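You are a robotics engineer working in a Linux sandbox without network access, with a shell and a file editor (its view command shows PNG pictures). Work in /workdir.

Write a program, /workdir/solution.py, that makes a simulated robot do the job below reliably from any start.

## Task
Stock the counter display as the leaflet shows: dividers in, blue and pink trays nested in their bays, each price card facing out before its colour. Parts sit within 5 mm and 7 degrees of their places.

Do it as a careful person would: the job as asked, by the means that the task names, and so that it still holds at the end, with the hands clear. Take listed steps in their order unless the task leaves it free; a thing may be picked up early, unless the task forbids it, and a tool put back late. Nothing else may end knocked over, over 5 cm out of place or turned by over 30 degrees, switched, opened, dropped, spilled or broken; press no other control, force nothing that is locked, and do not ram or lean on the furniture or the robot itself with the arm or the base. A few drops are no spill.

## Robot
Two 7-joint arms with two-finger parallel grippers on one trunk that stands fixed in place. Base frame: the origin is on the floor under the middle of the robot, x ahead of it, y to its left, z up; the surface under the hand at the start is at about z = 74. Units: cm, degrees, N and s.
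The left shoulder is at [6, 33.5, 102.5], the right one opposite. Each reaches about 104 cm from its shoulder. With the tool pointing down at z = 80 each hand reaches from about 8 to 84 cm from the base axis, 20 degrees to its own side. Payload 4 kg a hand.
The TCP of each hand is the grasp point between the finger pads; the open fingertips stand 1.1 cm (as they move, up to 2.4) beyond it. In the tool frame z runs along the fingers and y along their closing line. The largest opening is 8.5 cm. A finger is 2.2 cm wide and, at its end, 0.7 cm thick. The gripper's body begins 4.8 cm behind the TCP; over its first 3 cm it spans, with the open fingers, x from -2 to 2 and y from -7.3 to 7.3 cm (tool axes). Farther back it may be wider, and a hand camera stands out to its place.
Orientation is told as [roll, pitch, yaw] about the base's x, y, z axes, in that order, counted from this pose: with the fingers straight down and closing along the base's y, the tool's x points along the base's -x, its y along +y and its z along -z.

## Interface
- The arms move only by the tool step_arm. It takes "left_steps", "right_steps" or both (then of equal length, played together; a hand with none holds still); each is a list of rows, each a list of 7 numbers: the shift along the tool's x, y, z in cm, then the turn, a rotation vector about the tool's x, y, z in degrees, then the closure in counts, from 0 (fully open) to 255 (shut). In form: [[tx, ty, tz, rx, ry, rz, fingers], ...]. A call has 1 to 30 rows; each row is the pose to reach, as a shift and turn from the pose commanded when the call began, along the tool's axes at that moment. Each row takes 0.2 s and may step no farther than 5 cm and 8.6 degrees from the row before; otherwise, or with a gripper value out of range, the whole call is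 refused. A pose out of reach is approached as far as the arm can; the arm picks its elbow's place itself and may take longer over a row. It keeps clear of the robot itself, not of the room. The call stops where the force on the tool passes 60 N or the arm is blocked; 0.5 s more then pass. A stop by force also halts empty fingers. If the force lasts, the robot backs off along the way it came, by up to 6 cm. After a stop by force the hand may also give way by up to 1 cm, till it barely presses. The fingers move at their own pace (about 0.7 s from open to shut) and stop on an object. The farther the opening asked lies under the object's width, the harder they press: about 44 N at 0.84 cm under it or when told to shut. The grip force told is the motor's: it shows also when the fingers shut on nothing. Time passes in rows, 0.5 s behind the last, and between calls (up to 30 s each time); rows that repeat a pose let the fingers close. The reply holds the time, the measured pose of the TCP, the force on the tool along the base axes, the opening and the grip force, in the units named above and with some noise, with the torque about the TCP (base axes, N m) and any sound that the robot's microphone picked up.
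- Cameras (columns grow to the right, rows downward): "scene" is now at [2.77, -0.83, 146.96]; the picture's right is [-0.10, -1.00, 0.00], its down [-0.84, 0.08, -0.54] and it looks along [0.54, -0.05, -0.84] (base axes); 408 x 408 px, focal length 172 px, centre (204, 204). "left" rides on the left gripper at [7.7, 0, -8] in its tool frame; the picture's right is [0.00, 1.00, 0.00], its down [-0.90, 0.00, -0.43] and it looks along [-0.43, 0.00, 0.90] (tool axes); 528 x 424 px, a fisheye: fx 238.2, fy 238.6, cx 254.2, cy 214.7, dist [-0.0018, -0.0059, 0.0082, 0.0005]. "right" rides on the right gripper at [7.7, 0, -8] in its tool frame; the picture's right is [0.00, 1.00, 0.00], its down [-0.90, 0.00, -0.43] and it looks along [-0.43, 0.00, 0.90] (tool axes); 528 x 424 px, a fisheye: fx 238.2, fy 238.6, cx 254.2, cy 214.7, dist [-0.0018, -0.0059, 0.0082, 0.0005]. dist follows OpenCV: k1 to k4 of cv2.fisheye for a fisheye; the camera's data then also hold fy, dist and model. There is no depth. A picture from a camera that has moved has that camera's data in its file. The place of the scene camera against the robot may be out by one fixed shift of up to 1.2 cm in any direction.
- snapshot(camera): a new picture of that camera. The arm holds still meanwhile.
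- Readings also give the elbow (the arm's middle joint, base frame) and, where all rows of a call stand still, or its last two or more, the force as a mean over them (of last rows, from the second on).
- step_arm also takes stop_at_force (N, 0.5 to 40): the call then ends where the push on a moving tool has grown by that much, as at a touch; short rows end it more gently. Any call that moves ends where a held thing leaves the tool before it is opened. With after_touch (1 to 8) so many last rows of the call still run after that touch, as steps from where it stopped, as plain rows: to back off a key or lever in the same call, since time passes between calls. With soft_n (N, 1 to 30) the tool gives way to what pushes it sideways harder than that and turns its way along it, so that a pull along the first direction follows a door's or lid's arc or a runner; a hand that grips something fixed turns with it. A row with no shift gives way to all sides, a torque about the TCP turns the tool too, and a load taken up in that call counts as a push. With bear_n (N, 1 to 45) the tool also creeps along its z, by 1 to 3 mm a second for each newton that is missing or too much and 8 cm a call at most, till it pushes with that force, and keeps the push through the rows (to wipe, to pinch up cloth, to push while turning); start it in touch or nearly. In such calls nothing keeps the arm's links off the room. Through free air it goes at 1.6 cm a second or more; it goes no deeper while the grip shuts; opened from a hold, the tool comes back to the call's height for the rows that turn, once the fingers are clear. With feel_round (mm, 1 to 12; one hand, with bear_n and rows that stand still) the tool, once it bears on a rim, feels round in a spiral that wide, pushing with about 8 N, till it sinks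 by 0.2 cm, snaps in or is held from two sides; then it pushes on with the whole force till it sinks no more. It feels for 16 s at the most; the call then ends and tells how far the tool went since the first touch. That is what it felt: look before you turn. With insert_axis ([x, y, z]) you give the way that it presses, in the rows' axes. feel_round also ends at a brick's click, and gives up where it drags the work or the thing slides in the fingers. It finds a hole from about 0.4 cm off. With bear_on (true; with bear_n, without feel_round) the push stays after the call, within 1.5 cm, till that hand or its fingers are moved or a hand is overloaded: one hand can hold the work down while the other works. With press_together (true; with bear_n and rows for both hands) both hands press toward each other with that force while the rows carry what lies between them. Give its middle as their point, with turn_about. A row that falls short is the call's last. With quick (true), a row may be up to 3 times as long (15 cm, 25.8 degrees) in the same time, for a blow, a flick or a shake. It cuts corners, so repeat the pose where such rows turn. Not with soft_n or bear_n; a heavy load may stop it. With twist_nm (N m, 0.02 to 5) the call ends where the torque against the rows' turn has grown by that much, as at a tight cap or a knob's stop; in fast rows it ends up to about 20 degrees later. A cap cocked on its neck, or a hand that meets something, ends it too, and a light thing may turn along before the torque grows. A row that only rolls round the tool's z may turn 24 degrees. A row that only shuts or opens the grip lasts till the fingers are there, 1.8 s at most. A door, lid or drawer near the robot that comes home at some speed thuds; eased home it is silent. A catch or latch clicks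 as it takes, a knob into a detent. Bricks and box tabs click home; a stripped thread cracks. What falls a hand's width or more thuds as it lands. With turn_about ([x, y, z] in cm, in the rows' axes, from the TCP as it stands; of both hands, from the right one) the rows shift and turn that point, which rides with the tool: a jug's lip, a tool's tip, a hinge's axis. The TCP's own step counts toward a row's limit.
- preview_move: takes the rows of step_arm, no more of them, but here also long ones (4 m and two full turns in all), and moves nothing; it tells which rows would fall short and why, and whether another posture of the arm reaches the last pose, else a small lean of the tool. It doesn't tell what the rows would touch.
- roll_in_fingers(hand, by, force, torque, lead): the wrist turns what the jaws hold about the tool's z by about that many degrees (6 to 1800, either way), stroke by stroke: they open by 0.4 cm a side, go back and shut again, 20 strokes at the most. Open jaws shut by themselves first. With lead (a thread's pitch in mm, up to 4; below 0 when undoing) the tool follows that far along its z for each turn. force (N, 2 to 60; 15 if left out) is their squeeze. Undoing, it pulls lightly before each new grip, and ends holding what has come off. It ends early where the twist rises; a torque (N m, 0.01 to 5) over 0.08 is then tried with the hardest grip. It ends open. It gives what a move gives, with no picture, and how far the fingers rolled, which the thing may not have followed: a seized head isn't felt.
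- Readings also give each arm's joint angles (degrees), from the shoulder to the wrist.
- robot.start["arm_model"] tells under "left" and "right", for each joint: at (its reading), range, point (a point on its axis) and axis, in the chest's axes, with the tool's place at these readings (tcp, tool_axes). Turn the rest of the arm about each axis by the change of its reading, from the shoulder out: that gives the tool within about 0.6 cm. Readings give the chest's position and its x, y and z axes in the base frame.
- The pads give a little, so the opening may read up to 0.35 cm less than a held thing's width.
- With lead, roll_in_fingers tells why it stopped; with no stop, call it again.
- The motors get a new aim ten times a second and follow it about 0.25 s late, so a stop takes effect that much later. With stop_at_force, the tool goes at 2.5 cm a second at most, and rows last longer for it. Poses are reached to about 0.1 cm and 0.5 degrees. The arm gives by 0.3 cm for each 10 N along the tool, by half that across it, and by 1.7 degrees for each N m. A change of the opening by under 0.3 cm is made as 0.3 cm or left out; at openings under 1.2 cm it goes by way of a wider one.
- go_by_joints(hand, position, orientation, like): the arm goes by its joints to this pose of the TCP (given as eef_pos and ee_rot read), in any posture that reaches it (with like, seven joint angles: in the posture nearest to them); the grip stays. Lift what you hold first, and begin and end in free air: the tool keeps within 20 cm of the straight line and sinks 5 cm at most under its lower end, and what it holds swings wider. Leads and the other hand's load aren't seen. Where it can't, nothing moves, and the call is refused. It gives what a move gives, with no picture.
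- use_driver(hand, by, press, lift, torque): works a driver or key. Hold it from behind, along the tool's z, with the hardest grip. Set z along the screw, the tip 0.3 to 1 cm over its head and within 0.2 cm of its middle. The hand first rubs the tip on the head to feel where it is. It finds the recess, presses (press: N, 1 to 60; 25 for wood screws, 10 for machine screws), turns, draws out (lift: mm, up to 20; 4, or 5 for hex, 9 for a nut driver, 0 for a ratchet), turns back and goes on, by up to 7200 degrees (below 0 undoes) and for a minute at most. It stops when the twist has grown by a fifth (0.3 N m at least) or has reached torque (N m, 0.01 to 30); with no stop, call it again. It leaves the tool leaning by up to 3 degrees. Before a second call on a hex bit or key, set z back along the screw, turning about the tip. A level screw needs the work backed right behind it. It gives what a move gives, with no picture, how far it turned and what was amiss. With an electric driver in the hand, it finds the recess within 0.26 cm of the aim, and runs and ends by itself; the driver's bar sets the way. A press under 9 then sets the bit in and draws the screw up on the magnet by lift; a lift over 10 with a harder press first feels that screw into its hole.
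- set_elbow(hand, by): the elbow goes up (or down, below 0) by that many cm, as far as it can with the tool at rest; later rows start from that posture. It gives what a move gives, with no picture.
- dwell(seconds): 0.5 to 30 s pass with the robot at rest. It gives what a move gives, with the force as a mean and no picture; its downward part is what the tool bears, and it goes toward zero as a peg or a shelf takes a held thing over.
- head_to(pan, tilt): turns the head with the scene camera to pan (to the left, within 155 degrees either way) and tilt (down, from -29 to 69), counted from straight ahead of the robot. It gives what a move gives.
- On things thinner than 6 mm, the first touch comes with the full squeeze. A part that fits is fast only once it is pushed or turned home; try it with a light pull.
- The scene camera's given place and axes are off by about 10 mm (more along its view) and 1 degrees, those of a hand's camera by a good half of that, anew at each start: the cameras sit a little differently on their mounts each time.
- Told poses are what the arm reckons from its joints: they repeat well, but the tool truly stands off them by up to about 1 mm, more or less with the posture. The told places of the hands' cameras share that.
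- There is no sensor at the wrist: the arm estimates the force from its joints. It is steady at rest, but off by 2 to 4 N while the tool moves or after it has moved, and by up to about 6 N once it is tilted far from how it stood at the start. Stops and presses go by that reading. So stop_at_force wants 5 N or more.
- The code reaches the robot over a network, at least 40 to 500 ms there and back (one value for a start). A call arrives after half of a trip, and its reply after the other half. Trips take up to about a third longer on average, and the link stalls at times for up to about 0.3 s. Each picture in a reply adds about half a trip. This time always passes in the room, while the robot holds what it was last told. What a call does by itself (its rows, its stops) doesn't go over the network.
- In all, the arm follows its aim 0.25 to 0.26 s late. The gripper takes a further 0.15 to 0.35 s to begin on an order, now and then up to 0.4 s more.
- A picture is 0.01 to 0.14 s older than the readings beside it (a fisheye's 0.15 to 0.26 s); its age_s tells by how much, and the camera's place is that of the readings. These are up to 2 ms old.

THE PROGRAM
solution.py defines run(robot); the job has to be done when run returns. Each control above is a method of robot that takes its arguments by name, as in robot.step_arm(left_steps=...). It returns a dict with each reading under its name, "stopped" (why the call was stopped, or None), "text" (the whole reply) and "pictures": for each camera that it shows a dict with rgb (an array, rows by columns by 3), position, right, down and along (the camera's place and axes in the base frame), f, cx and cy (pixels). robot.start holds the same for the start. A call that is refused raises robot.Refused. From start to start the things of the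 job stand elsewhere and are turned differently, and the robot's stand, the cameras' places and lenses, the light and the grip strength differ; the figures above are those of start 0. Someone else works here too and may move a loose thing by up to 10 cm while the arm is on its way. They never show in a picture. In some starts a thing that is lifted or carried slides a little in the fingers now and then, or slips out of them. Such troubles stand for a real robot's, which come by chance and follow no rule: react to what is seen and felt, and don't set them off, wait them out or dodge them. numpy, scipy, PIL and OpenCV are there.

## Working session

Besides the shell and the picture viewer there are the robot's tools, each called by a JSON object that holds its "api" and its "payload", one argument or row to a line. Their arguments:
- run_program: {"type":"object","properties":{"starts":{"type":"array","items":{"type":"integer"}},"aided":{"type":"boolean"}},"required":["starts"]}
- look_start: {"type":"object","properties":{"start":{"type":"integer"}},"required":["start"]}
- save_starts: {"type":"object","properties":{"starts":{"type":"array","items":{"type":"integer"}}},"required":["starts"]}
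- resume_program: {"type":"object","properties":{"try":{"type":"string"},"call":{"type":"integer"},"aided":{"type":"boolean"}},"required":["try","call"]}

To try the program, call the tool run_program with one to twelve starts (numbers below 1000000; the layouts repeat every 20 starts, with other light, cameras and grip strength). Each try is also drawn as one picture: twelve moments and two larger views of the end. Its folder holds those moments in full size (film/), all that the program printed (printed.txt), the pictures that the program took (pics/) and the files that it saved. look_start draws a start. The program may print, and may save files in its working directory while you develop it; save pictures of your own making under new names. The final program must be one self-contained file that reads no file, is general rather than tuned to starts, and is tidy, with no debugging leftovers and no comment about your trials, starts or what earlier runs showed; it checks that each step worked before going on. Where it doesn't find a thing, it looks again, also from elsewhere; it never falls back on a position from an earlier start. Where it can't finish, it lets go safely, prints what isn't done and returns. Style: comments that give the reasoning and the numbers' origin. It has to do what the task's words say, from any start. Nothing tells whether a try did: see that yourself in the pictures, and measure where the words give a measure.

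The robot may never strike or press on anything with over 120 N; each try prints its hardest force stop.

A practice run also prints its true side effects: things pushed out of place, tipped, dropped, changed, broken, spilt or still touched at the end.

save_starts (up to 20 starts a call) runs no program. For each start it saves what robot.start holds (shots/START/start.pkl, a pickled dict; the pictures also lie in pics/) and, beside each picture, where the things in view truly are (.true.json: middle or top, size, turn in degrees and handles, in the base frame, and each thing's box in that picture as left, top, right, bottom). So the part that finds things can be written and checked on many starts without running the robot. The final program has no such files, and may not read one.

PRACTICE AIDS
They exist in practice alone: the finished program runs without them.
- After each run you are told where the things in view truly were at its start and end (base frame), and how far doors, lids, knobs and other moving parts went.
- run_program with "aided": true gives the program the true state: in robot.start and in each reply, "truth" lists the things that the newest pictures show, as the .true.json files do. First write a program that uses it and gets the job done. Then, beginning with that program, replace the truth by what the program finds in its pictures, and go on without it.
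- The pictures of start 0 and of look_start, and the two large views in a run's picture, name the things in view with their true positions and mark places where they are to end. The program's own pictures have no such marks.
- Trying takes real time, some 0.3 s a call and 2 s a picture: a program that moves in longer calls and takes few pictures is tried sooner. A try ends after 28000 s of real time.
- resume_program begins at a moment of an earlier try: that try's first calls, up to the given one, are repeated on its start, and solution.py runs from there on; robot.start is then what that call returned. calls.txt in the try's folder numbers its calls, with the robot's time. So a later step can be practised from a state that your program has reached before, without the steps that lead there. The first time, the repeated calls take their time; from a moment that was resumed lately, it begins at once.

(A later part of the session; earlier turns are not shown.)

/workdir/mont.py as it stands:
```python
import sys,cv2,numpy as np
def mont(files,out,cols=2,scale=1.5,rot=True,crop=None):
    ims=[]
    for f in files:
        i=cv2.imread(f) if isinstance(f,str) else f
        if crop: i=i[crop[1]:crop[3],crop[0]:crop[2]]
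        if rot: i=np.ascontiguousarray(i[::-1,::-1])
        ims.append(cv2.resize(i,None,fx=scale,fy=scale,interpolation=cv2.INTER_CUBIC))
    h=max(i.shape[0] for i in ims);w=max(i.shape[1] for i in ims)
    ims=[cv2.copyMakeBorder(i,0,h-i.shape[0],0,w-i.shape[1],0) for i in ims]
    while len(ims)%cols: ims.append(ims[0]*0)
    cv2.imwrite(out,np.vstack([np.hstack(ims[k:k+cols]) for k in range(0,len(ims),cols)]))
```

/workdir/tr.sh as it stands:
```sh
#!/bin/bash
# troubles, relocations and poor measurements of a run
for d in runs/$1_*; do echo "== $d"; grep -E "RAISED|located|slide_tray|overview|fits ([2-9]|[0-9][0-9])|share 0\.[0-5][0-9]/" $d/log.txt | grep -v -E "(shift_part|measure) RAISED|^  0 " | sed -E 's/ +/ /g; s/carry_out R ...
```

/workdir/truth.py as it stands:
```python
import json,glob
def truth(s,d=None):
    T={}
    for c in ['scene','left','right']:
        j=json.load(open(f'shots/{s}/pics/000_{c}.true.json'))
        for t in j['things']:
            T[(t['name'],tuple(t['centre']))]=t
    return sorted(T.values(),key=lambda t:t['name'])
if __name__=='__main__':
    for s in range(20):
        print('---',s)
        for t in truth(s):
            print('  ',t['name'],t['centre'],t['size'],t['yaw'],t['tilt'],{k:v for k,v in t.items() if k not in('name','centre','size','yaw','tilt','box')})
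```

{"api": "run_program", "payload": {
  "starts": [432,433,434,435,436,437,438,439,440,441,442,443]
}}

```text
start 432: the program ran to its end; ended at 1286 s after 601 calls; force stops 0; side effects: none; picture: runs/034_start432/film.png
truly, at the start (base frame, cm): shelf divider middle [32.0, -8.5, 76.5], turned -93.0 degrees; shelf divider middle [39.2, -8.0, 76.5], turned -95.0 degrees; shelf divider middle [43.6, -12.0, 76.5], turned -90.0 degrees; snack tray middle [74.7, 12.3, 75.9], turned -77.0 degrees; snack tray middle [48.7, -60.5, 75.9], turned 47.0 degrees; snack tray middle [47.3, 29.6, 75.9], turned 19.0 degrees; snack tray middle [64.8, -37.1, 75.9], turned 91.0 degrees; snack tray middle [51.6, 11.5, 75.9], turned -73.0 degrees; snack tray middle [43.8, -34.2, 75.9], turned -85.0 degrees; snack tray middle [74.0, 29.9, 75.9], turned 82.0 degrees; price card middle [68.4, -50.9, 77.1], turned -103.0 degrees; price card middle [63.5, -49.8, 77.1], turned -103.0 degrees; counter display middle [57.7, -12.0, 79.0], turned -90.0 degrees; leaflet middle [86.4, -20.7, 87.3], turned -85.0 degrees; ticket block middle [65.9, -50.3, 75.0], turned -103.0 degrees
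truly, at the end (base frame, cm): shelf divider middle [58.0, -24.8, 78.7], turned 0.0 degrees; shelf divider middle [58.1, -12.0, 78.7], turned 0.0 degrees; shelf divider middle [58.0, 0.8, 78.7], turned 0.0 degrees; snack tray middle [58.0, -5.6, 78.7], turned -90.0 degrees; snack tray middle [58.0, -5.6, 79.2], turned 90.0 degrees; snack tray middle [58.0, -5.6, 78.1], turned 90.0 degrees; snack tray middle [58.0, -5.6, 79.8], turned 90.0 degrees; snack tray middle [58.0, -18.4, 78.1], turned -90.0 degrees; snack tray middle [58.1, -18.4, 78.7], turned -90.0 degrees; snack tray middle [58.1, -18.4, 79.2], turned 90.0 degrees; price card middle [47.9, -5.5, 76.9], turned -90.0 degrees; price card middle [47.9, -18.3, 76.9], turned -90.0 degrees
the blue card slipped out of the fingers; looking again
the pink card slipped out of the fingers; looking again
The display is stocked.

start 433: the program ran to its end; ended at 920 s after 445 calls; force stops 0; side effects: none; picture: runs/034_start433/film.png
truly, at the start (base frame, cm): shelf divider middle [29.7, -1.5, 76.5], turned -85.0 degrees; shelf divider middle [37.8, -1.9, 76.5], turned -104.0 degrees; shelf divider middle [70.0, 2.4, 76.5], turned 72.0 degrees; snack tray middle [60.1, 25.0, 75.9], turned -85.0 degrees; snack tray middle [41.3, -44.4, 75.9], turned -138.0 degrees; snack tray middle [34.9, 46.3, 75.9], turned -51.0 degrees; snack tray middle [64.4, -25.2, 75.9], turned -93.0 degrees; snack tray middle [32.7, 20.5, 75.9], turned 176.0 degrees; snack tray middle [32.6, -23.1, 75.9], turned 15.0 degrees; snack tray middle [57.8, 42.9, 75.9], turned 105.0 degrees; price card middle [67.1, -41.4, 77.1], turned -105.0 degrees; price card middle [62.3, -40.1, 77.1], turned -105.0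 degrees; counter display middle [52.7, -2.0, 79.0], turned -90.0 degrees; ticket block middle [64.7, -40.7, 75.0], turned -105.0 degrees; leaflet middle [85.9, -3.4, 87.3], turned -89.0 degrees
truly, at the end (base frame, cm): shelf divider middle [53.1, -14.8, 78.7], turned 0.0 degrees; shelf divider middle [53.1, -2.0, 78.7], turned 180.0 degrees; shelf divider middle [53.0, 10.8, 78.7], turned -180.0 degrees; snack tray middle [53.1, 4.5, 79.2], turned -90.0 degrees; snack tray middle [53.0, 4.5, 78.1], turned 90.0 degrees; snack tray middle [53.1, 4.5, 78.7], turned 90.0 degrees; snack tray middle [53.1, 4.5, 79.8], turned -90.0 degrees; snack tray middle [53.1, -8.4, 78.1], turned 90.0 degrees; snack tray middle [53.1, -8.4, 78.7], turned -90.0 degrees; snack tray middle [53.1, -8.4, 79.2], turned 90.0 degrees; price card middle [43.0, 4.5, 76.9], turned -90.0 degrees; price card middle [43.0, -8.3, 76.9], turned -90.0 degrees
The display is stocked.

start 434: the program ran to its end; ended at 1327 s after 581 calls; force stops 0; side effects: none; picture: runs/034_start434/film.png
truly, at the start (base frame, cm): shelf divider middle [33.3, -16.2, 76.5], turned -96.0 degrees; shelf divider middle [38.8, -8.1, 76.5], turned -95.0 degrees; shelf divider middle [44.0, -12.7, 76.5], turned -94.0 degrees; snack tray middle [64.4, 12.1, 75.9], turned -91.0 degrees; snack tray middle [47.6, -53.9, 75.9], turned 19.0 degrees; snack tray middle [40.5, 28.3, 75.9], turned -85.0 degrees; snack tray middle [70.3, -37.7, 75.9], turned -83.0 degrees; snack tray middle [45.9, 11.5, 75.9], turned -88.0 degrees; snack tray middle [46.5, -36.0, 75.9], turned -104.0 degrees; snack tray middle [59.9, 30.4, 75.9], turned -130.0 degrees; price card middle [69.3, -51.7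, 77.1], turned -106.0 degrees; price card middle [64.5, -50.3, 77.1], turned -106.0 degrees; counter display middle [57.7, -12.0, 79.0], turned -90.0 degrees; ticket block middle [66.9, -51.0, 75.0], turned -106.0 degrees
truly, at the end (base frame, cm): shelf divider middle [58.1, 0.8, 78.7], turned 0.0 degrees; shelf divider middle [58.0, -11.9, 78.7], turned 0.0 degrees; shelf divider middle [58.1, -24.7, 78.7], turned 0.0 degrees; snack tray middle [58.1, -5.6, 78.7], turned -90.0 degrees; snack tray middle [58.1, -5.6, 79.2], turned 90.0 degrees; snack tray middle [58.0, -5.6, 78.1], turned -90.0 degrees; snack tray middle [58.1, -5.6, 79.8], turned -90.0 degrees; snack tray middle [58.0, -18.4, 78.1], turned -90.0 degrees; snack tray middle [58.0, -18.4, 78.7], turned -90.0 degrees; snack tray middle [58.0, -18.4, 79.2], turned -90.0 degrees; price card middle [47.9, -5.5, 76.9], turned -90.0 degrees; price card middle [48.0, -18.4, 76.9], turned -90.0 degrees
the pink card slipped out of the fingers; looking again
The display is stocked.

start 435: the program ran to its end; ended at 1484 s after 739 calls; force stops 0; side effects: none; picture: runs/034_start435/film.png
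truly, at the start (base frame, cm): shelf divider middle [28.9, -17.0, 76.5], turned 82.0 degrees; shelf divider middle [33.8, -7.0, 76.5], turned -90.0 degrees; shelf divider middle [38.3, -11.4, 76.5], turned 94.0 degrees; snack tray middle [64.6, 17.1, 75.9], turned -105.0 degrees; snack tray middle [41.1, -49.2, 75.9], turned 1.0 degrees; snack tray middle [41.2, 35.2, 75.9], turned 74.0 degrees; snack tray middle [72.2, -36.9, 75.9], turned -17.0 degrees; snack tray middle [39.4, 17.8, 75.9], turned -64.0 degrees; snack tray middle [41.6, -30.2, 75.9], turned -87.0 degrees; snack tray middle [68.5, 36.4, 75.9], turned -143.0 degrees; price card middle [59.9, -41.4, 77.1], turned -84.0 degrees; price card middle [54.9, -41.9, 77.1], turned -84.0 degrees; counter display middle [52.7, -7.0, 79.0], turned -90.0 degrees; ticket block middle [57.4, -41.7, 75.0], turned -84.0 degrees
truly, at the end (base frame, cm): shelf divider middle [53.1, 5.8, 78.7], turned -180.0 degrees; shelf divider middle [53.0, -7.0, 78.7], turned 180.0 degrees; shelf divider middle [53.1, -19.8, 78.7], turned -180.0 degrees; snack tray middle [53.0, -0.8, 78.7], turned -90.0 degrees; snack tray middle [53.0, -0.8, 79.2], turned 90.0 degrees; snack tray middle [53.0, -0.8, 79.8], turned -90.0 degrees; snack tray middle [53.0, -13.5, 78.1], turned 90.0 degrees; snack tray middle [53.0, -13.5, 78.7], turned -90.0 degrees; snack tray middle [53.0, -13.5, 79.2], turned -90.0 degrees; price card middle [43.0, -0.7, 76.9], turned -90.0 degrees; price card middle [42.9, -13.5, 76.9], turned -90.0 degrees; ticket block middle [57.2, -41.7, 75.0], turned -84.0 degrees
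the divider slipped out of the fingers; looking again
the pink tray slipped out of the fingers; looking again
the blue tray slipped out of the fingers; looking again
the pink tray slipped out of the fingers; looking again
the blue tray slipped out of the fingers; looking again
the pink card slipped out of the fingers; looking again
The display is stocked.

start 436: the program ran to its end; ended at 803 s after 443 calls; force stops 0; side effects: none; picture: runs/034_start436/film.png
truly, at the start (base frame, cm): shelf divider middle [33.1, -32.9, 76.5], turned 77.0 degrees; shelf divider middle [36.0, -8.6, 76.5], turned -68.0 degrees; shelf divider middle [43.9, -11.8, 76.5], turned -88.0 degrees; snack tray middle [57.9, 13.6, 75.9], turned -69.0 degrees; snack tray middle [52.8, -58.1, 75.9], turned 151.0 degrees; snack tray middle [49.9, 35.5, 75.9], turned 120.0 degrees; snack tray middle [67.7, -36.3, 75.9], turned -73.0 degrees; snack tray middle [38.6, 11.3, 75.9], turned 88.0 degrees; snack tray middle [47.5, -39.9, 75.9], turned -103.0 degrees; snack tray middle [74.6, 32.6, 75.9], turned 8.0 degrees; price card middle [72.8, -51.7, 77.1], turned -101.0 degrees; price card middle [67.8, -50.7, 77.1], turned -101.0 degrees; counter display middle [57.7, -12.0, 79.0], turned -90.0 degrees; leaflet middle [89.3, -8.4, 87.3], turned -90.0 degrees
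truly, at the end (base frame, cm): shelf divider middle [58.0, 0.8, 78.7], turned 180.0 degrees; shelf divider middle [58.0, -24.8, 78.7], turned 0.0 degrees; shelf divider middle [58.0, -12.0, 78.7], turned 0.0 degrees; snack tray middle [58.0, -5.6, 78.7], turned -90.0 degrees; snack tray middle [58.0, -5.6, 79.2], turned -90.0 degrees; snack tray middle [58.0, -5.6, 78.1], turned -90.0 degrees; snack tray middle [58.0, -5.6, 79.8], turned -90.0 degrees; snack tray middle [58.0, -18.4, 78.1], turned 90.0 degrees; snack tray middle [58.0, -18.4, 78.7], turned 90.0 degrees; snack tray middle [58.0, -18.4, 79.2], turned 90.0 degrees; price card middle [47.9, -5.7, 76.9], turned -90.0 degrees; price card middle [48.0, -18.3, 76.9], turned -90.0 degrees
The display is stocked.

start 437: the program ran to its end; ended at 915 s after 475 calls; force stops 0; side effects: none; picture: runs/034_start437/film.png
truly, at the start (base frame, cm): shelf divider middle [23.5, -1.6, 76.5], turned -90.0 degrees; shelf divider middle [30.4, -9.5, 76.5], turned -107.0 degrees; shelf divider middle [23.8, 20.3, 76.5], turned 101.0 degrees; snack tray middle [59.5, 20.6, 75.9], turned -78.0 degrees; snack tray middle [39.6, -53.8, 75.9], turned 164.0 degrees; snack tray middle [38.8, 35.7, 75.9], turned 159.0 degrees; snack tray middle [54.8, -31.2, 75.9], turned -87.0 degrees; snack tray middle [36.7, 17.4, 75.9], turned -93.0 degrees; snack tray middle [36.0, -30.8, 75.9], turned -103.0 degrees; snack tray middle [63.8, 39.0, 75.9], turned -15.0 degrees; price card middle [56.3, -46.3, 77.1], turned -128.0 degrees; price card middle [52.3, -43.2, 77.1], turned -128.0 degrees; counter display middle [47.7, -7.0, 79.0], turned -90.0 degrees; leaflet middle [77.4, -19.0, 87.3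], turned -93.0 degrees; ticket block middle [54.3, -44.8, 75.0], turned -128.0 degrees
truly, at the end (base frame, cm): shelf divider middle [48.0, -19.8, 78.7], turned -180.0 degrees; shelf divider middle [48.0, -7.0, 78.7], turned 180.0 degrees; shelf divider middle [47.9, 5.8, 78.7], turned 0.0 degrees; snack tray middle [47.8, -0.6, 79.2], turned -90.0 degrees; snack tray middle [47.8, -0.6, 78.1], turned -90.0 degrees; snack tray middle [47.8, -0.6, 78.7], turned 90.0 degrees; snack tray middle [47.9, -0.6, 79.8], turned -90.0 degrees; snack tray middle [48.0, -13.3, 78.1], turned 90.0 degrees; snack tray middle [48.1, -13.4, 78.7], turned 90.0 degrees; snack tray middle [48.1, -13.3, 79.2], turned -90.0 degrees; price card middle [38.0, -0.5, 76.9], turned -90.0 degrees; price card middle [38.0, -13.5, 76.9], turned -90.0 degrees; ticket block middle [54.1, -44.6, 75.0], turned -128.0 degrees
the pink tray is not where it was; looking again
The display is stocked.

start 438: the program ran to its end; ended at 833 s after 439 calls; force stops 0; side effects: none; picture: runs/034_start438/film.png
truly, at the start (base frame, cm): shelf divider middle [38.9, -12.7, 76.5], turned -89.0 degrees; shelf divider middle [45.1, -14.5, 76.5], turned -90.0 degrees; shelf divider middle [49.0, -10.2, 76.5], turned -93.0 degrees; snack tray middle [70.2, 12.0, 75.9], turned -85.0 degrees; snack tray middle [51.5, -59.7, 75.9], turned -127.0 degrees; snack tray middle [47.1, 31.5, 75.9], turned 48.0 degrees; snack tray middle [69.3, -35.8, 75.9], turned -96.0 degrees; snack tray middle [48.4, 11.8, 75.9], turned -77.0 degrees; snack tray middle [50.2, -40.0, 75.9], turned -10.0 degrees; snack tray middle [73.6, 33.1, 75.9], turned 29.0 degrees; price card middle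 [70.0, -49.8, 77.1], turned -70.0 degrees; price card middle [65.3, -51.5, 77.1], turned -70.0 degrees; counter display middle [62.7, -12.0, 79.0], turned -90.0 degrees; ticket block middle [67.7, -50.7, 75.0], turned -70.0 degrees
truly, at the end (base frame, cm): shelf divider middle [63.0, -24.8, 78.7], turned 0.0 degrees; shelf divider middle [63.1, -12.0, 78.7], turned 0.0 degrees; shelf divider middle [63.0, 0.9, 78.7], turned 0.0 degrees; snack tray middle [63.0, -5.6, 78.7], turned -90.0 degrees; snack tray middle [63.0, -5.6, 79.2], turned -90.0 degrees; snack tray middle [63.0, -5.6, 78.1], turned 90.0 degrees; snack tray middle [63.1, -5.6, 79.8], turned -90.0 degrees; snack tray middle [63.1, -18.4, 78.1], turned -91.0 degrees; snack tray middle [63.1, -18.4, 79.2], turned -91.0 degrees; snack tray middle [63.1, -18.4, 78.7], turned 89.0 degrees; price card middle [53.1, -5.6, 76.9], turned -90.0 degrees; price card middle [53.0, -18.3, 76.9], turned -90.0 degrees
The display is stocked.

start 439: the program ran to its end; ended at 1479 s after 764 calls; force stops 0; side effects: none; picture: runs/034_start439/film.png
truly, at the start (base frame, cm): shelf divider middle [23.2, -21.1, 76.5], turned 91.0 degrees; shelf divider middle [27.6, -8.2, 76.5], turned -85.0 degrees; shelf divider middle [33.7, -8.9, 76.5], turned -80.0 degrees; snack tray middle [53.3, 13.2, 75.9], turned 168.0 degrees; snack tray middle [31.1, -61.9, 75.9], turned -32.0 degrees; snack tray middle [31.3, 36.0, 75.9], turned 58.0 degrees; snack tray middle [54.8, -36.8, 75.9], turned -100.0 degrees; snack tray middle [32.3, 16.6, 75.9], turned -174.0 degrees; snack tray middle [35.9, -40.5, 75.9], turned -93.0 degrees; snack tray middle [54.2, 36.6, 75.9], turned -76.0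 degrees; price card middle [53.4, -53.3, 77.1], turned -77.0 degrees; price card middle [48.5, -54.5, 77.1], turned -77.0 degrees; counter display middle [47.7, -12.0, 79.0], turned -90.0 degrees; leaflet middle [74.7, -4.4, 87.3], turned -82.0 degrees; ticket block middle [50.9, -53.9, 75.0], turned -77.0 degrees
truly, at the end (base frame, cm): shelf divider middle [48.0, 0.8, 78.7], turned 0.0 degrees; shelf divider middle [48.0, -11.9, 78.7], turned 0.0 degrees; shelf divider middle [48.0, -24.7, 78.7], turned 0.0 degrees; snack tray middle [48.1, -5.5, 79.2], turned -90.0 degrees; snack tray middle [48.1, -5.5, 78.7], turned 90.0 degrees; snack tray middle [48.0, -5.5, 78.1], turned -90.0 degrees; snack tray middle [48.1, -5.5, 79.8], turned -90.0 degrees; snack tray middle [48.0, -18.3, 78.1], turned 90.0 degrees; snack tray middle [48.0, -18.3, 79.2], turned -90.0 degrees; snack tray middle [48.0, -18.3, 78.7], turned -90.0 degrees; price card middle [37.9, -5.5, 76.9], turned -90.0 degrees; price card middle [37.9, -18.3, 76.9], turned -90.0 degrees; ticket block middle [50.9, -53.9, 75.0], turned -77.0 degrees
no post for the left hand to watch from; looking again
no post for the left hand to watch from; looking again
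no post for the left hand to watch from; looking again
no post for the left hand to watch from; looking again
no post for the left hand to watch from; looking again
no post for the left hand to watch from; looking again
the fingers missed the blue tray; looking again
The display is stocked.

start 440: the program ran to its end; ended at 927 s after 513 calls; force stops 0; side effects: none; picture: runs/034_start440/film.png
truly, at the start (base frame, cm): shelf divider middle [39.9, -13.1, 76.5], turned -90.0 degrees; shelf divider middle [44.5, -5.4, 76.5], turned -89.0 degrees; shelf divider middle [48.9, -2.7, 76.5], turned -85.0 degrees; snack tray middle [70.6, 18.1, 75.9], turned 92.0 degrees; snack tray middle [48.3, -47.3, 75.9], turned 69.0 degrees; snack tray middle [53.1, 36.3, 75.9], turned 124.0 degrees; snack tray middle [78.3, -30.6, 75.9], turned -102.0 degrees; snack tray middle [50.0, 18.9, 75.9], turned -101.0 degrees; snack tray middle [47.5, -30.8, 75.9], turned -81.0 degrees; snack tray middle [79.6, 36.7, 75.9], turned 91.0 degrees; price card middle [82.5, -46.9, 77.1], turned -88.0 degrees; price card middle [77.5, -47.0, 77.1], turned -88.0 degrees; counter display middle [62.7, -7.0, 79.0], turned -90.0 degrees
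truly, at the end (base frame, cm): shelf divider middle [63.1, -19.8, 78.7], turned 0.0 degrees; shelf divider middle [63.1, -6.9, 78.7], turned 0.0 degrees; shelf divider middle [63.1, 5.8, 78.7], turned 0.0 degrees; snack tray middle [63.0, -0.6, 79.2], turned 90.0 degrees; snack tray middle [63.0, -0.6, 78.7], turned -90.0 degrees; snack tray middle [63.0, -0.6, 78.1], turned 90.0 degrees; snack tray middle [63.1, -0.6, 79.8], turned -90.0 degrees; snack tray middle [63.0, -13.4, 78.7], turned -91.0 degrees; snack tray middle [63.0, -13.4, 78.1], turned -91.0 degrees; snack tray middle [63.0, -13.4, 79.2], turned 89.0 degrees; price card middle [53.0, -0.6, 76.9], turned -90.0 degrees; price card middle [53.0, -13.4, 76.9], turned -90.0 degrees
the blue tray slipped out of the fingers; looking again
the fingers missed the pink tray; looking again
The display is stocked.

start 441: the program ran to its end; ended at 910 s after 451 calls; force stops 0; side effects: none; picture: runs/034_start441/film.png
truly, at the start (base frame, cm): shelf divider middle [35.7, 8.4, 76.5], turned 71.0 degrees; shelf divider middle [34.9, -18.3, 76.5], turned -88.0 degrees; shelf divider middle [43.2, -18.8, 76.5], turned 101.0 degrees; snack tray middle [73.6, 12.9, 75.9], turned -83.0 degrees; snack tray middle [38.3, -54.8, 75.9], turned 177.0 degrees; snack tray middle [49.6, 31.2, 75.9], turned 104.0 degrees; snack tray middle [63.9, -34.7, 75.9], turned -92.0 degrees; snack tray middle [50.0, 15.4, 75.9], turned -82.0 degrees; snack tray middle [45.7, -37.5, 75.9], turned -78.0 degrees; snack tray middle [76.6, 30.0, 75.9], turned 60.0 degrees; price card middle [65.2, -48.4, 77.1], turned -68.0 degrees; price card middle [60.5, -50.2, 77.1], turned -68.0 degrees;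 counter display middle [57.7, -12.0, 79.0], turned -90.0 degrees; leaflet middle [87.8, -16.2, 87.3], turned -88.0 degrees; ticket block middle [62.9, -49.3, 75.0], turned -68.0 degrees
truly, at the end (base frame, cm): shelf divider middle [58.0, -12.0, 78.7], turned 0.0 degrees; shelf divider middle [58.1, 0.8, 78.7], turned 0.0 degrees; shelf divider middle [58.1, -24.8, 78.7], turned 180.0 degrees; snack tray middle [58.0, -5.6, 78.1], turned -90.0 degrees; snack tray middle [58.1, -5.6, 79.2], turned 90.0 degrees; snack tray middle [58.1, -5.6, 78.7], turned -90.0 degrees; snack tray middle [58.1, -5.6, 79.8], turned -90.0 degrees; snack tray middle [58.0, -18.3, 78.1], turned -90.0 degrees; snack tray middle [58.0, -18.2, 79.2], turned 90.0 degrees; snack tray middle [58.0, -18.3, 78.7], turned 90.0 degrees; price card middle [48.0, -5.5, 76.9], turned -90.0 degrees; price card middle [48.0, -18.4, 76.9], turned -90.0 degrees
The display is stocked.

start 442: the program ran to its end; ended at 1105 s after 502 calls; force stops 0; side effects: none; picture: runs/034_start442/film.png
truly, at the start (base frame, cm): shelf divider middle [25.4, 2.1, 76.5], turned 90.0 degrees; shelf divider middle [29.6, 1.3, 76.5], turned -88.0 degrees; shelf divider middle [34.1, 1.9, 76.5], turned -92.0 degrees; snack tray middle [54.9, 25.4, 75.9], turned -93.0 degrees; snack tray middle [41.6, -43.1, 75.9], turned 178.0 degrees; snack tray middle [33.4, 45.8, 75.9], turned 92.0 degrees; snack tray middle [61.5, -21.3, 75.9], turned -81.0 degrees; snack tray middle [34.6, 28.1, 75.9], turned -74.0 degrees; snack tray middle [33.6, -24.6, 75.9], turned -76.0 degrees; snack tray middle [59.6, 52.4, 75.9], turned -66.0 degrees; price card middle [66.1, -34.3, 77.1],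 turned -67.0 degrees; price card middle [61.5, -36.3, 77.1], turned -67.0 degrees; counter display middle [47.7, 3.0, 79.0], turned -90.0 degrees; leaflet middle [78.4, 10.6, 87.3], turned -97.0 degrees; ticket block middle [63.8, -35.3, 75.0], turned -67.0 degrees
truly, at the end (base frame, cm): shelf divider middle [48.1, -9.8, 78.7], turned 0.0 degrees; shelf divider middle [48.1, 3.0, 78.7], turned 180.0 degrees; shelf divider middle [48.0, 15.8, 78.7], turned 180.0 degrees; snack tray middle [47.9, 9.4, 79.2], turned -90.0 degrees; snack tray middle [47.9, 9.4, 78.1], turned -90.0 degrees; snack tray middle [47.9, 9.4, 78.7], turned -90.0 degrees; snack tray middle [48.0, 9.4, 79.8], turned -90.0 degrees; snack tray middle [48.0, -3.5, 78.7], turned -90.0 degrees; snack tray middle [48.0, -3.5, 78.1], turned 90.0 degrees; snack tray middle [48.0, -3.5, 79.2], turned -90.0 degrees; price card middle [38.0, 9.3, 76.9], turned -90.0 degrees; price card middle [38.0, -3.4, 76.9], turned -90.0 degrees
the pink tray slipped out of the fingers; looking again
The display is stocked.

start 443: the program ran to its end; ended at 879 s after 446 calls; force stops 0; side effects: none; picture: runs/034_start443/film.png
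truly, at the start (base frame, cm): shelf divider middle [21.8, -14.3, 76.5], turned -90.0 degrees; shelf divider middle [25.7, -17.1, 76.5], turned -87.0 degrees; shelf divider middle [32.7, -19.6, 76.5], turned -85.0 degrees; snack tray middle [54.1, 7.8, 75.9], turned -87.0 degrees; snack tray middle [32.4, -62.6, 75.9], turned 9.0 degrees; snack tray middle [40.0, 31.3, 75.9], turned -169.0 degrees; snack tray middle [54.2, -41.1, 75.9], turned -89.0 degrees; snack tray middle [29.8, 6.8, 75.9], turned -89.0 degrees; snack tray middle [32.3, -42.4, 75.9], turned -70.0 degrees; snack tray middle [71.9, 26.1, 75.9], turned 154.0 degrees; price card middle [64.2, -55.7, 77.1], turned -114.0 degrees; price card middle [59.6, -53.7, 77.1], turned -114.0 degrees; counter display middle [47.7, -17.0, 79.0], turned -90.0 degrees; leaflet middle [77.5, -12.1, 87.3], turned -99.0 degrees; ticket block middle [61.9, -54.7, 75.0], turned -114.0 degrees
truly, at the end (base frame, cm): shelf divider middle [48.1, -17.0, 78.7], turned 180.0 degrees; shelf divider middle [47.9, -4.2, 78.7], turned -180.0 degrees; shelf divider middle [48.0, -29.8, 78.7], turned 0.0 degrees; snack tray middle [48.0, -10.7, 78.7], turned -90.0 degrees; snack tray middle [48.0, -10.7, 79.2], turned 90.0 degrees; snack tray middle [48.0, -10.7, 78.1], turned -90.0 degrees; snack tray middle [48.1, -10.7, 79.8], turned -90.0 degrees; snack tray middle [48.0, -23.5, 78.1], turned 90.0 degrees; snack tray middle [48.0, -23.4, 79.2], turned 90.0 degrees; snack tray middle [48.0, -23.5, 78.7], turned 90.0 degrees; price card middle [37.9, -10.6, 76.9], turned -90.0 degrees; price card middle [37.9, -23.3, 76.9], turned -90.0 degrees
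The display is stocked.
```

```bash
cd /workdir; ./tr.sh 034 | cut -c1-150 | head -90; grep -n -m1 -B14 -A22 "no post" runs/034_start439/log.txt | cut -c1-260
```

```text
== runs/034_start432
374 724 ('the blue card slipped out of the fingers')
441 872 ('the pink card slipped out of the fingers')
466 931 located pink card [ 43.14 -37.25 74.11] up [ 1. -0. -0.01] 
578 1208 held: [-0.1 0.04 0.03 -0.01 0.29 0.01] D [0.13 0.04 0.01 0.05] share 0.31/0.74 fits 25 
4
== runs/034_start433
== runs/034_start434
420 900 ('the pink card slipped out of the fingers')
444 962 located pink card [ 40.87 -34.11 74.21] up [ 1. -0. -0.01] 
4
== runs/034_start435
115 198 ('the divider slipped out of the fingers')
229 412 ('the pink tray slipped out of the fingers')
286 518 ('the blue tray slipped out of the fingers')
313 578 located blue tray [57.65 18.97 75.98] up [-0. 0. 1.] 
410 748 ('the pink tray slipped out of the fingers')
438 812 located pink tray [67.13 38.73 75.97] up [0. 0. 1.] 
481 898 ('the blue tray slipped out of the fingers')
525 989 slide_tray [53.04 -0.75 77.92]
584 1114 ('the pink card slipped out of the fingers')
609 1170 located pink card [ 31.05 -22.19 74.27] up [ 1. -0. -0.] 
721 1431 held: [ 0. 0.04 0.07 -0.09 -0.24 -0.08] D [-0.05 -0.04 0.08 0.03] share 0.30/0.83 fits 25 
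4
== runs/034_start436
== runs/034_start437
254 467 ('the pink tray is not where it was')
277 522 located pink tray [ 28.65 -26.99 76. ] up [-0. 0. 1.] 
== runs/034_start438
== runs/034_start439
126 232 held: [ 0.14 0.02 0.09 0.04 0.08 -0.02] D [-0.02 0.05 0.01 -0.07] share 0.72/0.81 fits 6 
135 246 held: [ 0.04 0.01 0.08 -0. 0.2 0.01] D [ 0. 0.01 0.04 -0.04] share 0.66/0.84 fits 25 
345 666 carry_out RAISED NoWay('no post for the left hand to watch from')
389 748 carry_out RAISED NoWay('no post for the left hand to watch from')
430 817 carry_out RAISED NoWay('no post for the left hand to watch from')
470 884 carry_out RAISED NoWay('no post for the left hand to watch from')
513 963 carry_out RAISED NoWay('no post for the left hand to watch from')
557 1046 carry_out RAISED NoWay('no post for the left hand to watch from')
627 1175 ('the fingers missed the blue tray')
656 1242 located blue tray [ 49.24 -34.35 75.85] up [-0. 0. 1.] 
== runs/034_start440
172 293 ('the blue tray slipped out of the fingers')
225 381 ('the fingers missed the pink tray')
251 437 located pink tray [ 41.86 -26.26 75.94] up [0. 0. 1.] 
396 688 slide_tray [ 63.05 -13.31 77.28]
459 810 held: [-0.05 0.05 -0.02 -0.05 -0.38 -0.06] D [0.05 0.04 0.07 0.13] share 1.00/0.80 fits 3 
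== runs/034_start441
== runs/034_start442
194 405 slide_tray [48.04 9.37 76.12]
334 709 ('the pink tray slipped out of the fingers')
359 774 located pink tray [49.69 15.78 83.02] up [-0. -0. 1.] 
== runs/034_start443
132-317   613    shift True off [ 0.01 -0.04 -0.01 -0.12 -0.17  0.  ] z 8.70 open 0.39 j [ 59.  33.  -9. 108.  55.  40. -20.]
133-318   618    shift True off [-0.05  0.   -0.03 -0.03  0.23  0.  ] z 4.57 open 0.39 j [ 62.  38.  -5. 110.  62.  35. -28.]
134-322   622      seated: [-0.06 -0.14  0.07 -0.9   0.35  0.02] D [ 0.02  0.01 -0.01  0.01] share 0.99/0.83 fits 1  est [0.04 6.53 3.48]
135-322   622    filled [0.13 0.97]
136-325   632        preview left hand would fall short: row 2 (row 2: the arm would meet the other arm; short by 6.7 cm and 3.0 degrees; no clear posture reac
137-326   632        preview left hand would fall short: row 3, 4 (row 3: the arm would meet the other arm; short by 6.7 cm and 3.0 degrees; no clear posture r
138-327   632        preview left hand would fall short: row 2, 3 (row 2: the arm would meet the other arm; short by 6.3 cm and 3.0 degrees; no clear posture r
139-328   632        preview left hand would fall short: row 3, 4, 5 (row 3: the arm would meet the other arm; short by 0.7 cm and 0.0 degrees; no clear postur
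140-329   632        preview left hand would fall short: row 3 (row 3: the arm would meet the other arm; short by 4.2 cm and 1.0 degrees; no clear posture reac
141-330   632        preview left hand would fall short: row 4, 5 (row 4: the arm would meet the other arm; short by 5.7 cm and 1.0 degrees; no clear posture r
142-330   632    not workable left [ 35.86 -40.46] 22
143-334   638  choose (pink tray[ 35.86 -40.46  73.92   0.1    0.37 177.18], right, 42, place[ 0.  -6.4  3.4], 8.63)
144-338   649    refit pink tray[ 35.8  -40.5   73.96   0.07   0.21 177.21] 1 share 0.99 
145-342   658    shift True off [ 0.03  0.04 -0.04  0.2   0.2   0.  ] z 6.96 open 0.39 j [ -20.   34.   34.  115.  -40.   66. -103.]
146:345   666  carry_out RAISED NoWay('no post for the left hand to watch from')
147-345   666  recover place[ 0.  -6.4  3.4]
148-345   666    free_hand
149-346   667      shift True off [-0.01 -0.01 -0.01 -0.1  -0.    0.  ] z 10.31 open 0.39 j [ 39.  40.  -4.  86.  24.  75. -53.]
150-350   677      shift True off [-0.05 -0.04 -0.04  0.2  -0.1  -0.  ] z 6.96 open 0.39 j [ -20.   34.   33.  115.  -40.   66. -104.]
151-351   678      shift True off [ 0.   -0.01  0.01 -0.2   0.1   0.1 ] z 5.54 open 0.39 j [ -21.   36.   32.  115.  -42.   65. -102.]
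152-353   686      shift True off [-0.02 -0.01  0.2  -0.6  -0.    0.1 ] z 0.18 open 0.39 j [-24.  44.  29. 116. -47.  59. -95.]
153-359   702    review [ 35.91 -40.49  75.78]
154-369   720      refit pink tray[ 35.93 -40.49  73.95  -0.19  -1.15 177.16] 3 share 0.99 
155-372   724        preview left hand would fall short: row 5 (row 5: the arm would meet the other arm; short by 6.5 cm and 3.0 degrees; no clear posture reac
156-373   724        preview left hand would fall short: row 5, 6 (row 5: the arm would meet the other arm; short by 6.3 cm and 3.0 degrees; no clear posture r
157-374   724        preview left hand would fall short: row 5, 6 (row 5: the arm would meet the other arm; short by 6.9 cm and 4.0 degrees; no clear posture r
158-375   724        preview left hand would fall short: row 6, 7 (row 6: the arm would meet the other arm; short by 7.9 cm and 4.0 degrees; no clear posture r
159-376   724        preview left hand would fall short: row 6 (row 6: the arm would meet the other arm; short by 4.3 cm and 2.0 degrees; no clear posture reac
160-377   724        preview left hand would fall short: row 6, 7 (row 6: the arm would meet the other arm; short by 5.2 cm and 3.0 degrees; no clear posture r
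161-377   724    not workable left [ 35.93 -40.49] 22
162-379   724  choose (pink tray[ 35.93 -40.49  73.95  -0.19  -1.15 177.16], right, 49, place[ 0.  -6.4  3.4], 8.68)
163-382   731    refit pink tray[ 35.9  -40.51  73.95  -0.15  -1.22 176.61] 1 share 0.88 
164-386   739    shift True off [-0.07 -0.02 -0.03  0.2   0.2  -0.2 ] z 6.97 open 0.39 j [-44.  32.   2. 114. -27.  57.  61.]
165-389   748  carry_out RAISED NoWay('no post for the left hand to watch from')
166-389   748  recover place[ 0.  -6.4  3.4]
167-389   748    free_hand
168-390   749      shift True off [ 0.   -0.01  0.02 -0.1   0.    0.  ] z 10.31 open 0.39 j [ 23.  45. -32.  85.  39.  83. 113.]
```

```bash
cd /workdir; cat dev.py | head -70; grep -B12 -A6 "share 0.3[01]/" runs/034_start43[25]/log.txt | cut -c1-210 | grep -v "not workable"
```

```text
import glob,json,pickle,time
for f in sorted(glob.glob('src/[a-y]_*.py')): exec(compile(open(f).read(),f,'exec'))
import off
from mont import mont
np.set_printoptions(precision=3,suppress=True,linewidth=170)
class FakeArm:
    def __init__(s,name): s.name=name;s.mount=np.eye(4)
def draw(view,bodies,scene=(),k=2,crop=None,allpts=False):
    im=cv2.resize(view.rgb[...,::-1].astype('u1'),None,fx=k,fy=k,interpolation=cv2.INTER_CUBIC)
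    for b in bodies:
        m=Matches(view,b,[*bodies,*scene],3);ok=m.agreeing()
        for p,o in zip(view.project(m.points),ok):
            q=((p+0.5)*k-0.5);cv2.circle(im,(int(q[0]*16),int(q[1]*16)),18,(0,255,0) if o else (0,0,255),-1,cv2.LINE_AA,4)
    if crop is not None:
        c=(view.project(np.array(crop[0],float))*k).astype(int);h=crop[1]
        im=cv2.copyMakeBorder(im,h,h,h,h,0);c=np.clip(c,0,np.array(im.shape[1::-1])-2*h);im=im[c[1]:c[1]+2*h,c[0]:c[0]+2*h]
    return im
from truth import truth
def rviews(run,pat='*_[lr]*.png',skip0=True,arms=None):
    arms=arms or {n:FakeArm(n) for n in('left','right')};V=[]
    for f in sorted(glob.glob(f'runs/{run}/pics/{pat}')):
        if skip0 and '/000_' in f: continue
        v=View(off.load(f),arms['left' if 'left' in f else 'right']);v.file=f
        v.hiding=[Body(gripper_shape(8.5),v.told@inv(CAMERA))];V.append(v)
    return V
def show(C): print('   ',' | '.join('%.2f (%.1f %.1f %.0f)'%(s,T[0,3],T[1,3],heading(T)) for s,T in C))
def cviews(run):
    DT,M=pickle.load(open(f'runs/{run}/cal.pkl','rb'));arms={n:FakeArm(n) for n in M}
    for n in M: arms[n].mount=M[n]
    return rviews(run,arms=arms),Body(DISPLAY,DT,'display')
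def pic_of_call(run):
    "maps the call number of each snapshot to its file"
    calls=[int(l.split()[0]) for l in open(f'runs/{run}/calls.txt') if 'snapshot' in l]
    files=sorted([f for f in glob.glob(f'runs/{run}/pics/*.png') if '/000_' not in f],key=lambda f:int(f.split('/')[-1].split('_')[0]))
    return dict(zip(calls[-len(files):],files))
def view_at(run,call,opening=8.5):
    DT,M=pickle.load(open(f'runs/{run}/cal.pkl','rb'));f=pic_of_call(run)[call];a=FakeArm('left' if 'left' in f else 'right');a.mount=M[a.name]
    v=View(off.load(f),a);v.file=f;v.tool=v.told@inv(CAMERA);v.hiding=[Body(gripper_shape(opening),v.tool)];return v
def disp(run): return Body(DISPLAY,pickle.load(open(f'runs/{run}/cal.pkl','rb'))[0],'display')
runs/034_start432/log.txt-524  1079  pushed [34.44 52.93 87.18] [-55.  22. -25. 119.  14.  42. 112.]
runs/034_start432/log.txt-524  1079  review [33.61 52.99 74.1 ]
runs/034_start432/log.txt-536  1105    refit pink card[ 36.21  52.62  74.08  -0.61 -90.08  -0.23] 3 share 0.99 
runs/034_start432/log.txt-539  1111  choose stroke (pink card[ 36.21  52.62  74.08  -0.61 -90.08  -0.23], left, [34.71 52.64 76.5 ], [30.41 53.   76.5 ]) yaw 179 -> 180
runs/034_start432/log.txt-546  1134  pushed [30.47 53.04 87.18] [-34.  17.   7. 125.  -4.  39.  44.]
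runs/034_start432/log.txt-546  1134  review [29.61 53.   74.07]
runs/034_start432/log.txt-556  1155    refit pink card[ 31.94  53.04  74.08  -0.44 -90.97   0.49] 3 share 0.91 
runs/034_start432/log.txt-561  1160  choose (pink card[ 31.94  53.04  74.08  -0.44 -90.97   0.49], left, 2, place[-10.06  -6.4    0.6 ], 10.26)
runs/034_start432/log.txt-568  1180    shift True off [ 0.02  0.02  0.02 -0.01 -0.2   0.2 ] z 11.11 open 0.15 j [-102.   78.   18.  140.  -69.   91.  130.]
runs/034_start432/log.txt-569  1184    shift True off [-0.09  0.06  0.01  0.18 -0.   -0.09] z 11.01 open 0.15 j [-64.  72.   3.  85. -52. 104.  73.]
runs/034_start432/log.txt-573  1199    shift True off [-0.04  0.09 -0.    0.07  0.12 -0.23] z 7.00 open 0.15 j [  21.   28.   17.  114.  -41.   45. -155.]
runs/034_start432/log.txt:578  1208    held: [-0.1   0.04  0.03 -0.01  0.29  0.01] D [0.13 0.04 0.01 0.05] share 0.31/0.74 fits 25  
runs/034_start432/log.txt-578  1208    head_lead 0.18
runs/034_start432/log.txt-582  1234    shift True off [-0.03 -0.01  0.03 -0.13 -0.02  0.15] z 7.01 open 0.15 j [  56.   55.    8.   52.   -8.   73. -139.]
runs/034_start432/log.txt-583  1237    shift True off [ 0.04 -0.02  0.03 -0.13 -0.02  0.1 ] z 4.21 open 0.15 j [  54.   59.    8.   49.   -8.   72. -137.]
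runs/034_start432/log.txt-584  1237    held: [ 0.01 -0.03 -0.    0.01  0.02 -0.01] D [-0.02  0.09  0.08 -0.23] share 0.97/0.75 fits 1  
runs/034_start432/log.txt-584  1237    short 0.0
runs/034_start432/log.txt-585  1239    shift True off [ 0.01 -0.01 -0.02 -0.11  0.09 -0.16] z 3.84 open 0.15 j [  53.   59.    8.   49.   -8.   72. -136.]
--
runs/034_start435/log.txt-675  1318  choose stroke (pink card[ 31.34  56.75  74.24  -0.96 -90.18  -0.69], left, [29.84 56.77 76.66], [25.44 57.67 76.66]) yaw -1 -> -0
runs/034_start435/log.txt-683  1346  pushed [25.39 57.7  87.25] [ -24.   18.   35.  126.  -16.   40. -109.]
runs/034_start435/log.txt-683  1346  review [24.64 57.67 74.23]
runs/034_start435/log.txt-693  1361    refit pink card[ 26.96  57.67  74.23  -0.32 -91.9    0.28] 3 share 0.98 
runs/034_start435/log.txt-697  1367  choose (pink card[ 26.96  57.67  74.23  -0.32 -91.9    0.28], left, 45, place[-10.06  -6.4    0.6 ], 7.66)
runs/034_start435/log.txt-705  1392    shift True off [ 0.03 -0.02 -0.02 -0.   -0.1   0.  ] z 11.20 open 0.15 j [-109.   77.   16.  127.  -62.   96.  -63.]
runs/034_start435/log.txt-706  1395    shift True off [-0.06  0.03  0.04  0.11  0.1   0.1 ] z 11.11 open 0.15 j [ -77.   77.   -7.   76.  -42.  108. -113.]
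runs/034_start435/log.txt-710  1408    shift True off [-0.03 -0.    0.04  0.09  0.17  0.12] z 7.02 open 0.15 j [ 10.  38. -51. 112.  34.  29. -78.]
runs/034_start435/log.txt-715  1416    held: [-0.17  0.01 -0.07  0.    0.33  0.  ] D [-0.12 -0.    0.    0.02] share 0.81/0.76 fits 1  
runs/034_start435/log.txt-715  1416    head_lead 0.18
runs/034_start435/log.txt-719  1429    shift True off [ 0.    0.02  0.01 -0.1  -0.28  0.08] z 6.98 open 0.15 j [ 27.  61. -64.  70.  53.  78.   3.]
runs/034_start435/log.txt-720  1431    shift True off [ 0.04 -0.01  0.02 -0.1  -0.28  0.06] z 4.20 open 0.15 j [ 27.  64. -62.  69.  55.  77.   5.]
runs/034_start435/log.txt:721  1431    held: [ 0.    0.04  0.07 -0.09 -0.24 -0.08] D [-0.05 -0.04  0.08  0.03] share 0.30/0.83 fits 25  
runs/034_start435/log.txt-721  1431    short 0.0
runs/034_start435/log.txt-722  1438    shift True off [-0.02  0.04 -0.01  0.14 -0.18  0.11] z 3.85 open 0.15 j [ 27.  64. -62.  68.  55.  76.   6.]
runs/034_start435/log.txt-723  1443    shift True off [ 0.01  0.    0.06  0.14 -0.18  0.11] z 0.57 open 0.15 j [ 27.  67. -61.  70.  57.  74.   4.]
runs/034_start435/log.txt-735  1473      seated: [ 0.09 -0.    0.01 -0.03  0.74  0.08] D [ 0.14  0.06 -0.08 -0.04] share 0.94/0.83 fits 1  est [-10.1   -6.47   0.69]
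runs/034_start435/log.txt-735  1473      faces_out True
runs/034_start435/log.txt-735  1473    filled [0.12 0.75]
```

```bash
cd /workdir; grep -E "choose|RAISED|located|filled" runs/034_start439/log.txt | sed -n '17,60p' | cut -c1-170; grep -B8 "fingers missed" runs/034_start4{39,40}/log.txt | cut -c1-200 | grep -v preview
```

```text
334   638  choose (pink tray[ 35.86 -40.46  73.92   0.1    0.37 177.18], right, 42, place[ 0.  -6.4  3.4], 8.63)
345   666  carry_out RAISED NoWay('no post for the left hand to watch from')
379   724  choose (pink tray[ 35.93 -40.49  73.95  -0.19  -1.15 177.16], right, 49, place[ 0.  -6.4  3.4], 8.68)
389   748  carry_out RAISED NoWay('no post for the left hand to watch from')
421   798  choose (pink tray[ 35.96 -40.53  73.95  -0.22  -1.9  176.92], right, 28, place[ 0.  -6.4  3.4], 9.16)
430   817  carry_out RAISED NoWay('no post for the left hand to watch from')
461   864  choose (pink tray[ 35.91 -40.61  73.96  -0.09   0.09 176.45], right, 35, place[ 0.  -6.4  3.4], 9.44)
470   884  carry_out RAISED NoWay('no post for the left hand to watch from')
502   933  choose (pink tray[ 35.92 -40.6   73.97  -0.05   1.47 176.5 ], right, 43, place[ 0.  -6.4  3.4], 9.47)
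513   963  carry_out RAISED NoWay('no post for the left hand to watch from')
547  1023  choose (pink tray[ 35.89 -40.67  73.97   0.1   -0.23 176.85], right, 51, place[ 0.  -6.4  3.4], 9.55)
557  1046  carry_out RAISED NoWay('no post for the left hand to watch from')
589  1095  choose (pink tray[ 35.9  -40.63  73.95   0.18  -1.27 176.56], right, 44, place[ 0.  -6.4  3.4], 9.61)
614  1144    filled [0.07 0.14]
620  1158  choose (blue tray[ 54.8  -36.73  73.96  -0.33   0.49 170.41], left, 21, place[0.  6.4 4. ], 8.06)
627  1175  carry_out RAISED Trouble('the fingers missed the blue tray')
656  1242      located blue tray [ 49.24 -34.35  75.85] up [-0.  0.  1.] 
660  1248  choose (blue tray[ 49.24 -34.35  74.     0.09   0.    -9.47], left, 7, place[0.  6.4 4. ], 6.96)
684  1294    filled [0.11 0.74]
688  1302  choose (blue card[ 53.35 -53.39  74.76  -0.02   0.64  12.78], right, 0, place[-10.06   6.4    0.6 ], 4.99)
725  1386    filled [0.15 1.04]
727  1386  choose (pink card[ 48.47 -54.51  74.76  -0.05   0.6   12.61], right, 0, place[-10.06  -6.4    0.6 ], 4.29)
761  1469    filled [0.15 0.71]
runs/034_start439/log.txt-608  1133    held: [ 0.    0.07 -0.03  0.5  -0.01 -0.09] D [-0.01  0.    0.05  0.01] share 0.93/0.75 fits 1  
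runs/034_start439/log.txt-608  1133    short 2.9000000000000004
runs/034_start439/log.txt-609  1136    shift True off [ 0.02 -0.   -0.02 -0.14 -0.11 -0.12] z 8.80 open 0.39 j [ -30.   32.  -26.  118.  -38.   33. -142.]
runs/034_start439/log.txt-610  1140    shift True off [ 0.01  0.01  0.04 -0.14 -0.11 -0.12] z 6.36 open 0.39 j [ -31.   36.  -27.  118.  -38.   28. -139.]
runs/034_start439/log.txt-614  1144      seated: [ 0.02 -0.11  0.   -0.07  0.11 -0.08] D [-0.03  0.06 -0.05 -0.02] share 0.95/0.80 fits 1  est [ 0.01 -6.35  3.45]
runs/034_start439/log.txt-614  1144    filled [0.07 0.14]
runs/034_start439/log.txt-620  1158  choose (blue tray[ 54.8  -36.73  73.96  -0.33   0.49 170.41], left, 21, place[0.  6.4 4. ], 8.06)
runs/034_start439/log.txt-624  1169    refit blue tray[ 54.76 -36.8   73.99  -0.22   0.25 170.41] 1 share 0.99 
runs/034_start439/log.txt:627  1175  carry_out RAISED Trouble('the fingers missed the blue tray')
--
runs/034_start440/log.txt-209   353    short 0.1
runs/034_start440/log.txt-210   355    shift True off [ 0.04 -0.    0.03 -0.22  0.08  0.18] z 7.55 open 0.38 j [49. 42.  0. 91. 45. 42.  5.]
runs/034_start440/log.txt-211   362    shift True off [ 0.02  0.    0.02  0.28  0.02 -0.33] z 2.24 open 0.38 j [51. 47.  3. 93. 49. 36. -1.]
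runs/034_start440/log.txt-215   366      seated: [ 0.05 -0.01  0.07  0.05 -0.52 -0.4 ] D [ 0.05 -0.05  0.01 -0.  ] share 0.99/0.86 fits 1  est [0.01 6.44 2.26]
runs/034_start440/log.txt-215   366    filled [0.07 0.65]
runs/034_start440/log.txt-217   372    not workable right [50.01 18.9 ] 16
runs/034_start440/log.txt-219   372  choose (pink tray[ 47.48 -30.8   74.01  -0.21  -0.03   9.22], right, 16, place[ 0.  -6.4  2.2], 6.12)
runs/034_start440/log.txt-222   375    refit pink tray[ 47.48 -30.81  74.04  -0.1   -0.04   9.27] 1 share 0.77 
runs/034_start440/log.txt:225   381  carry_out RAISED Trouble('the fingers missed the pink tray')
```

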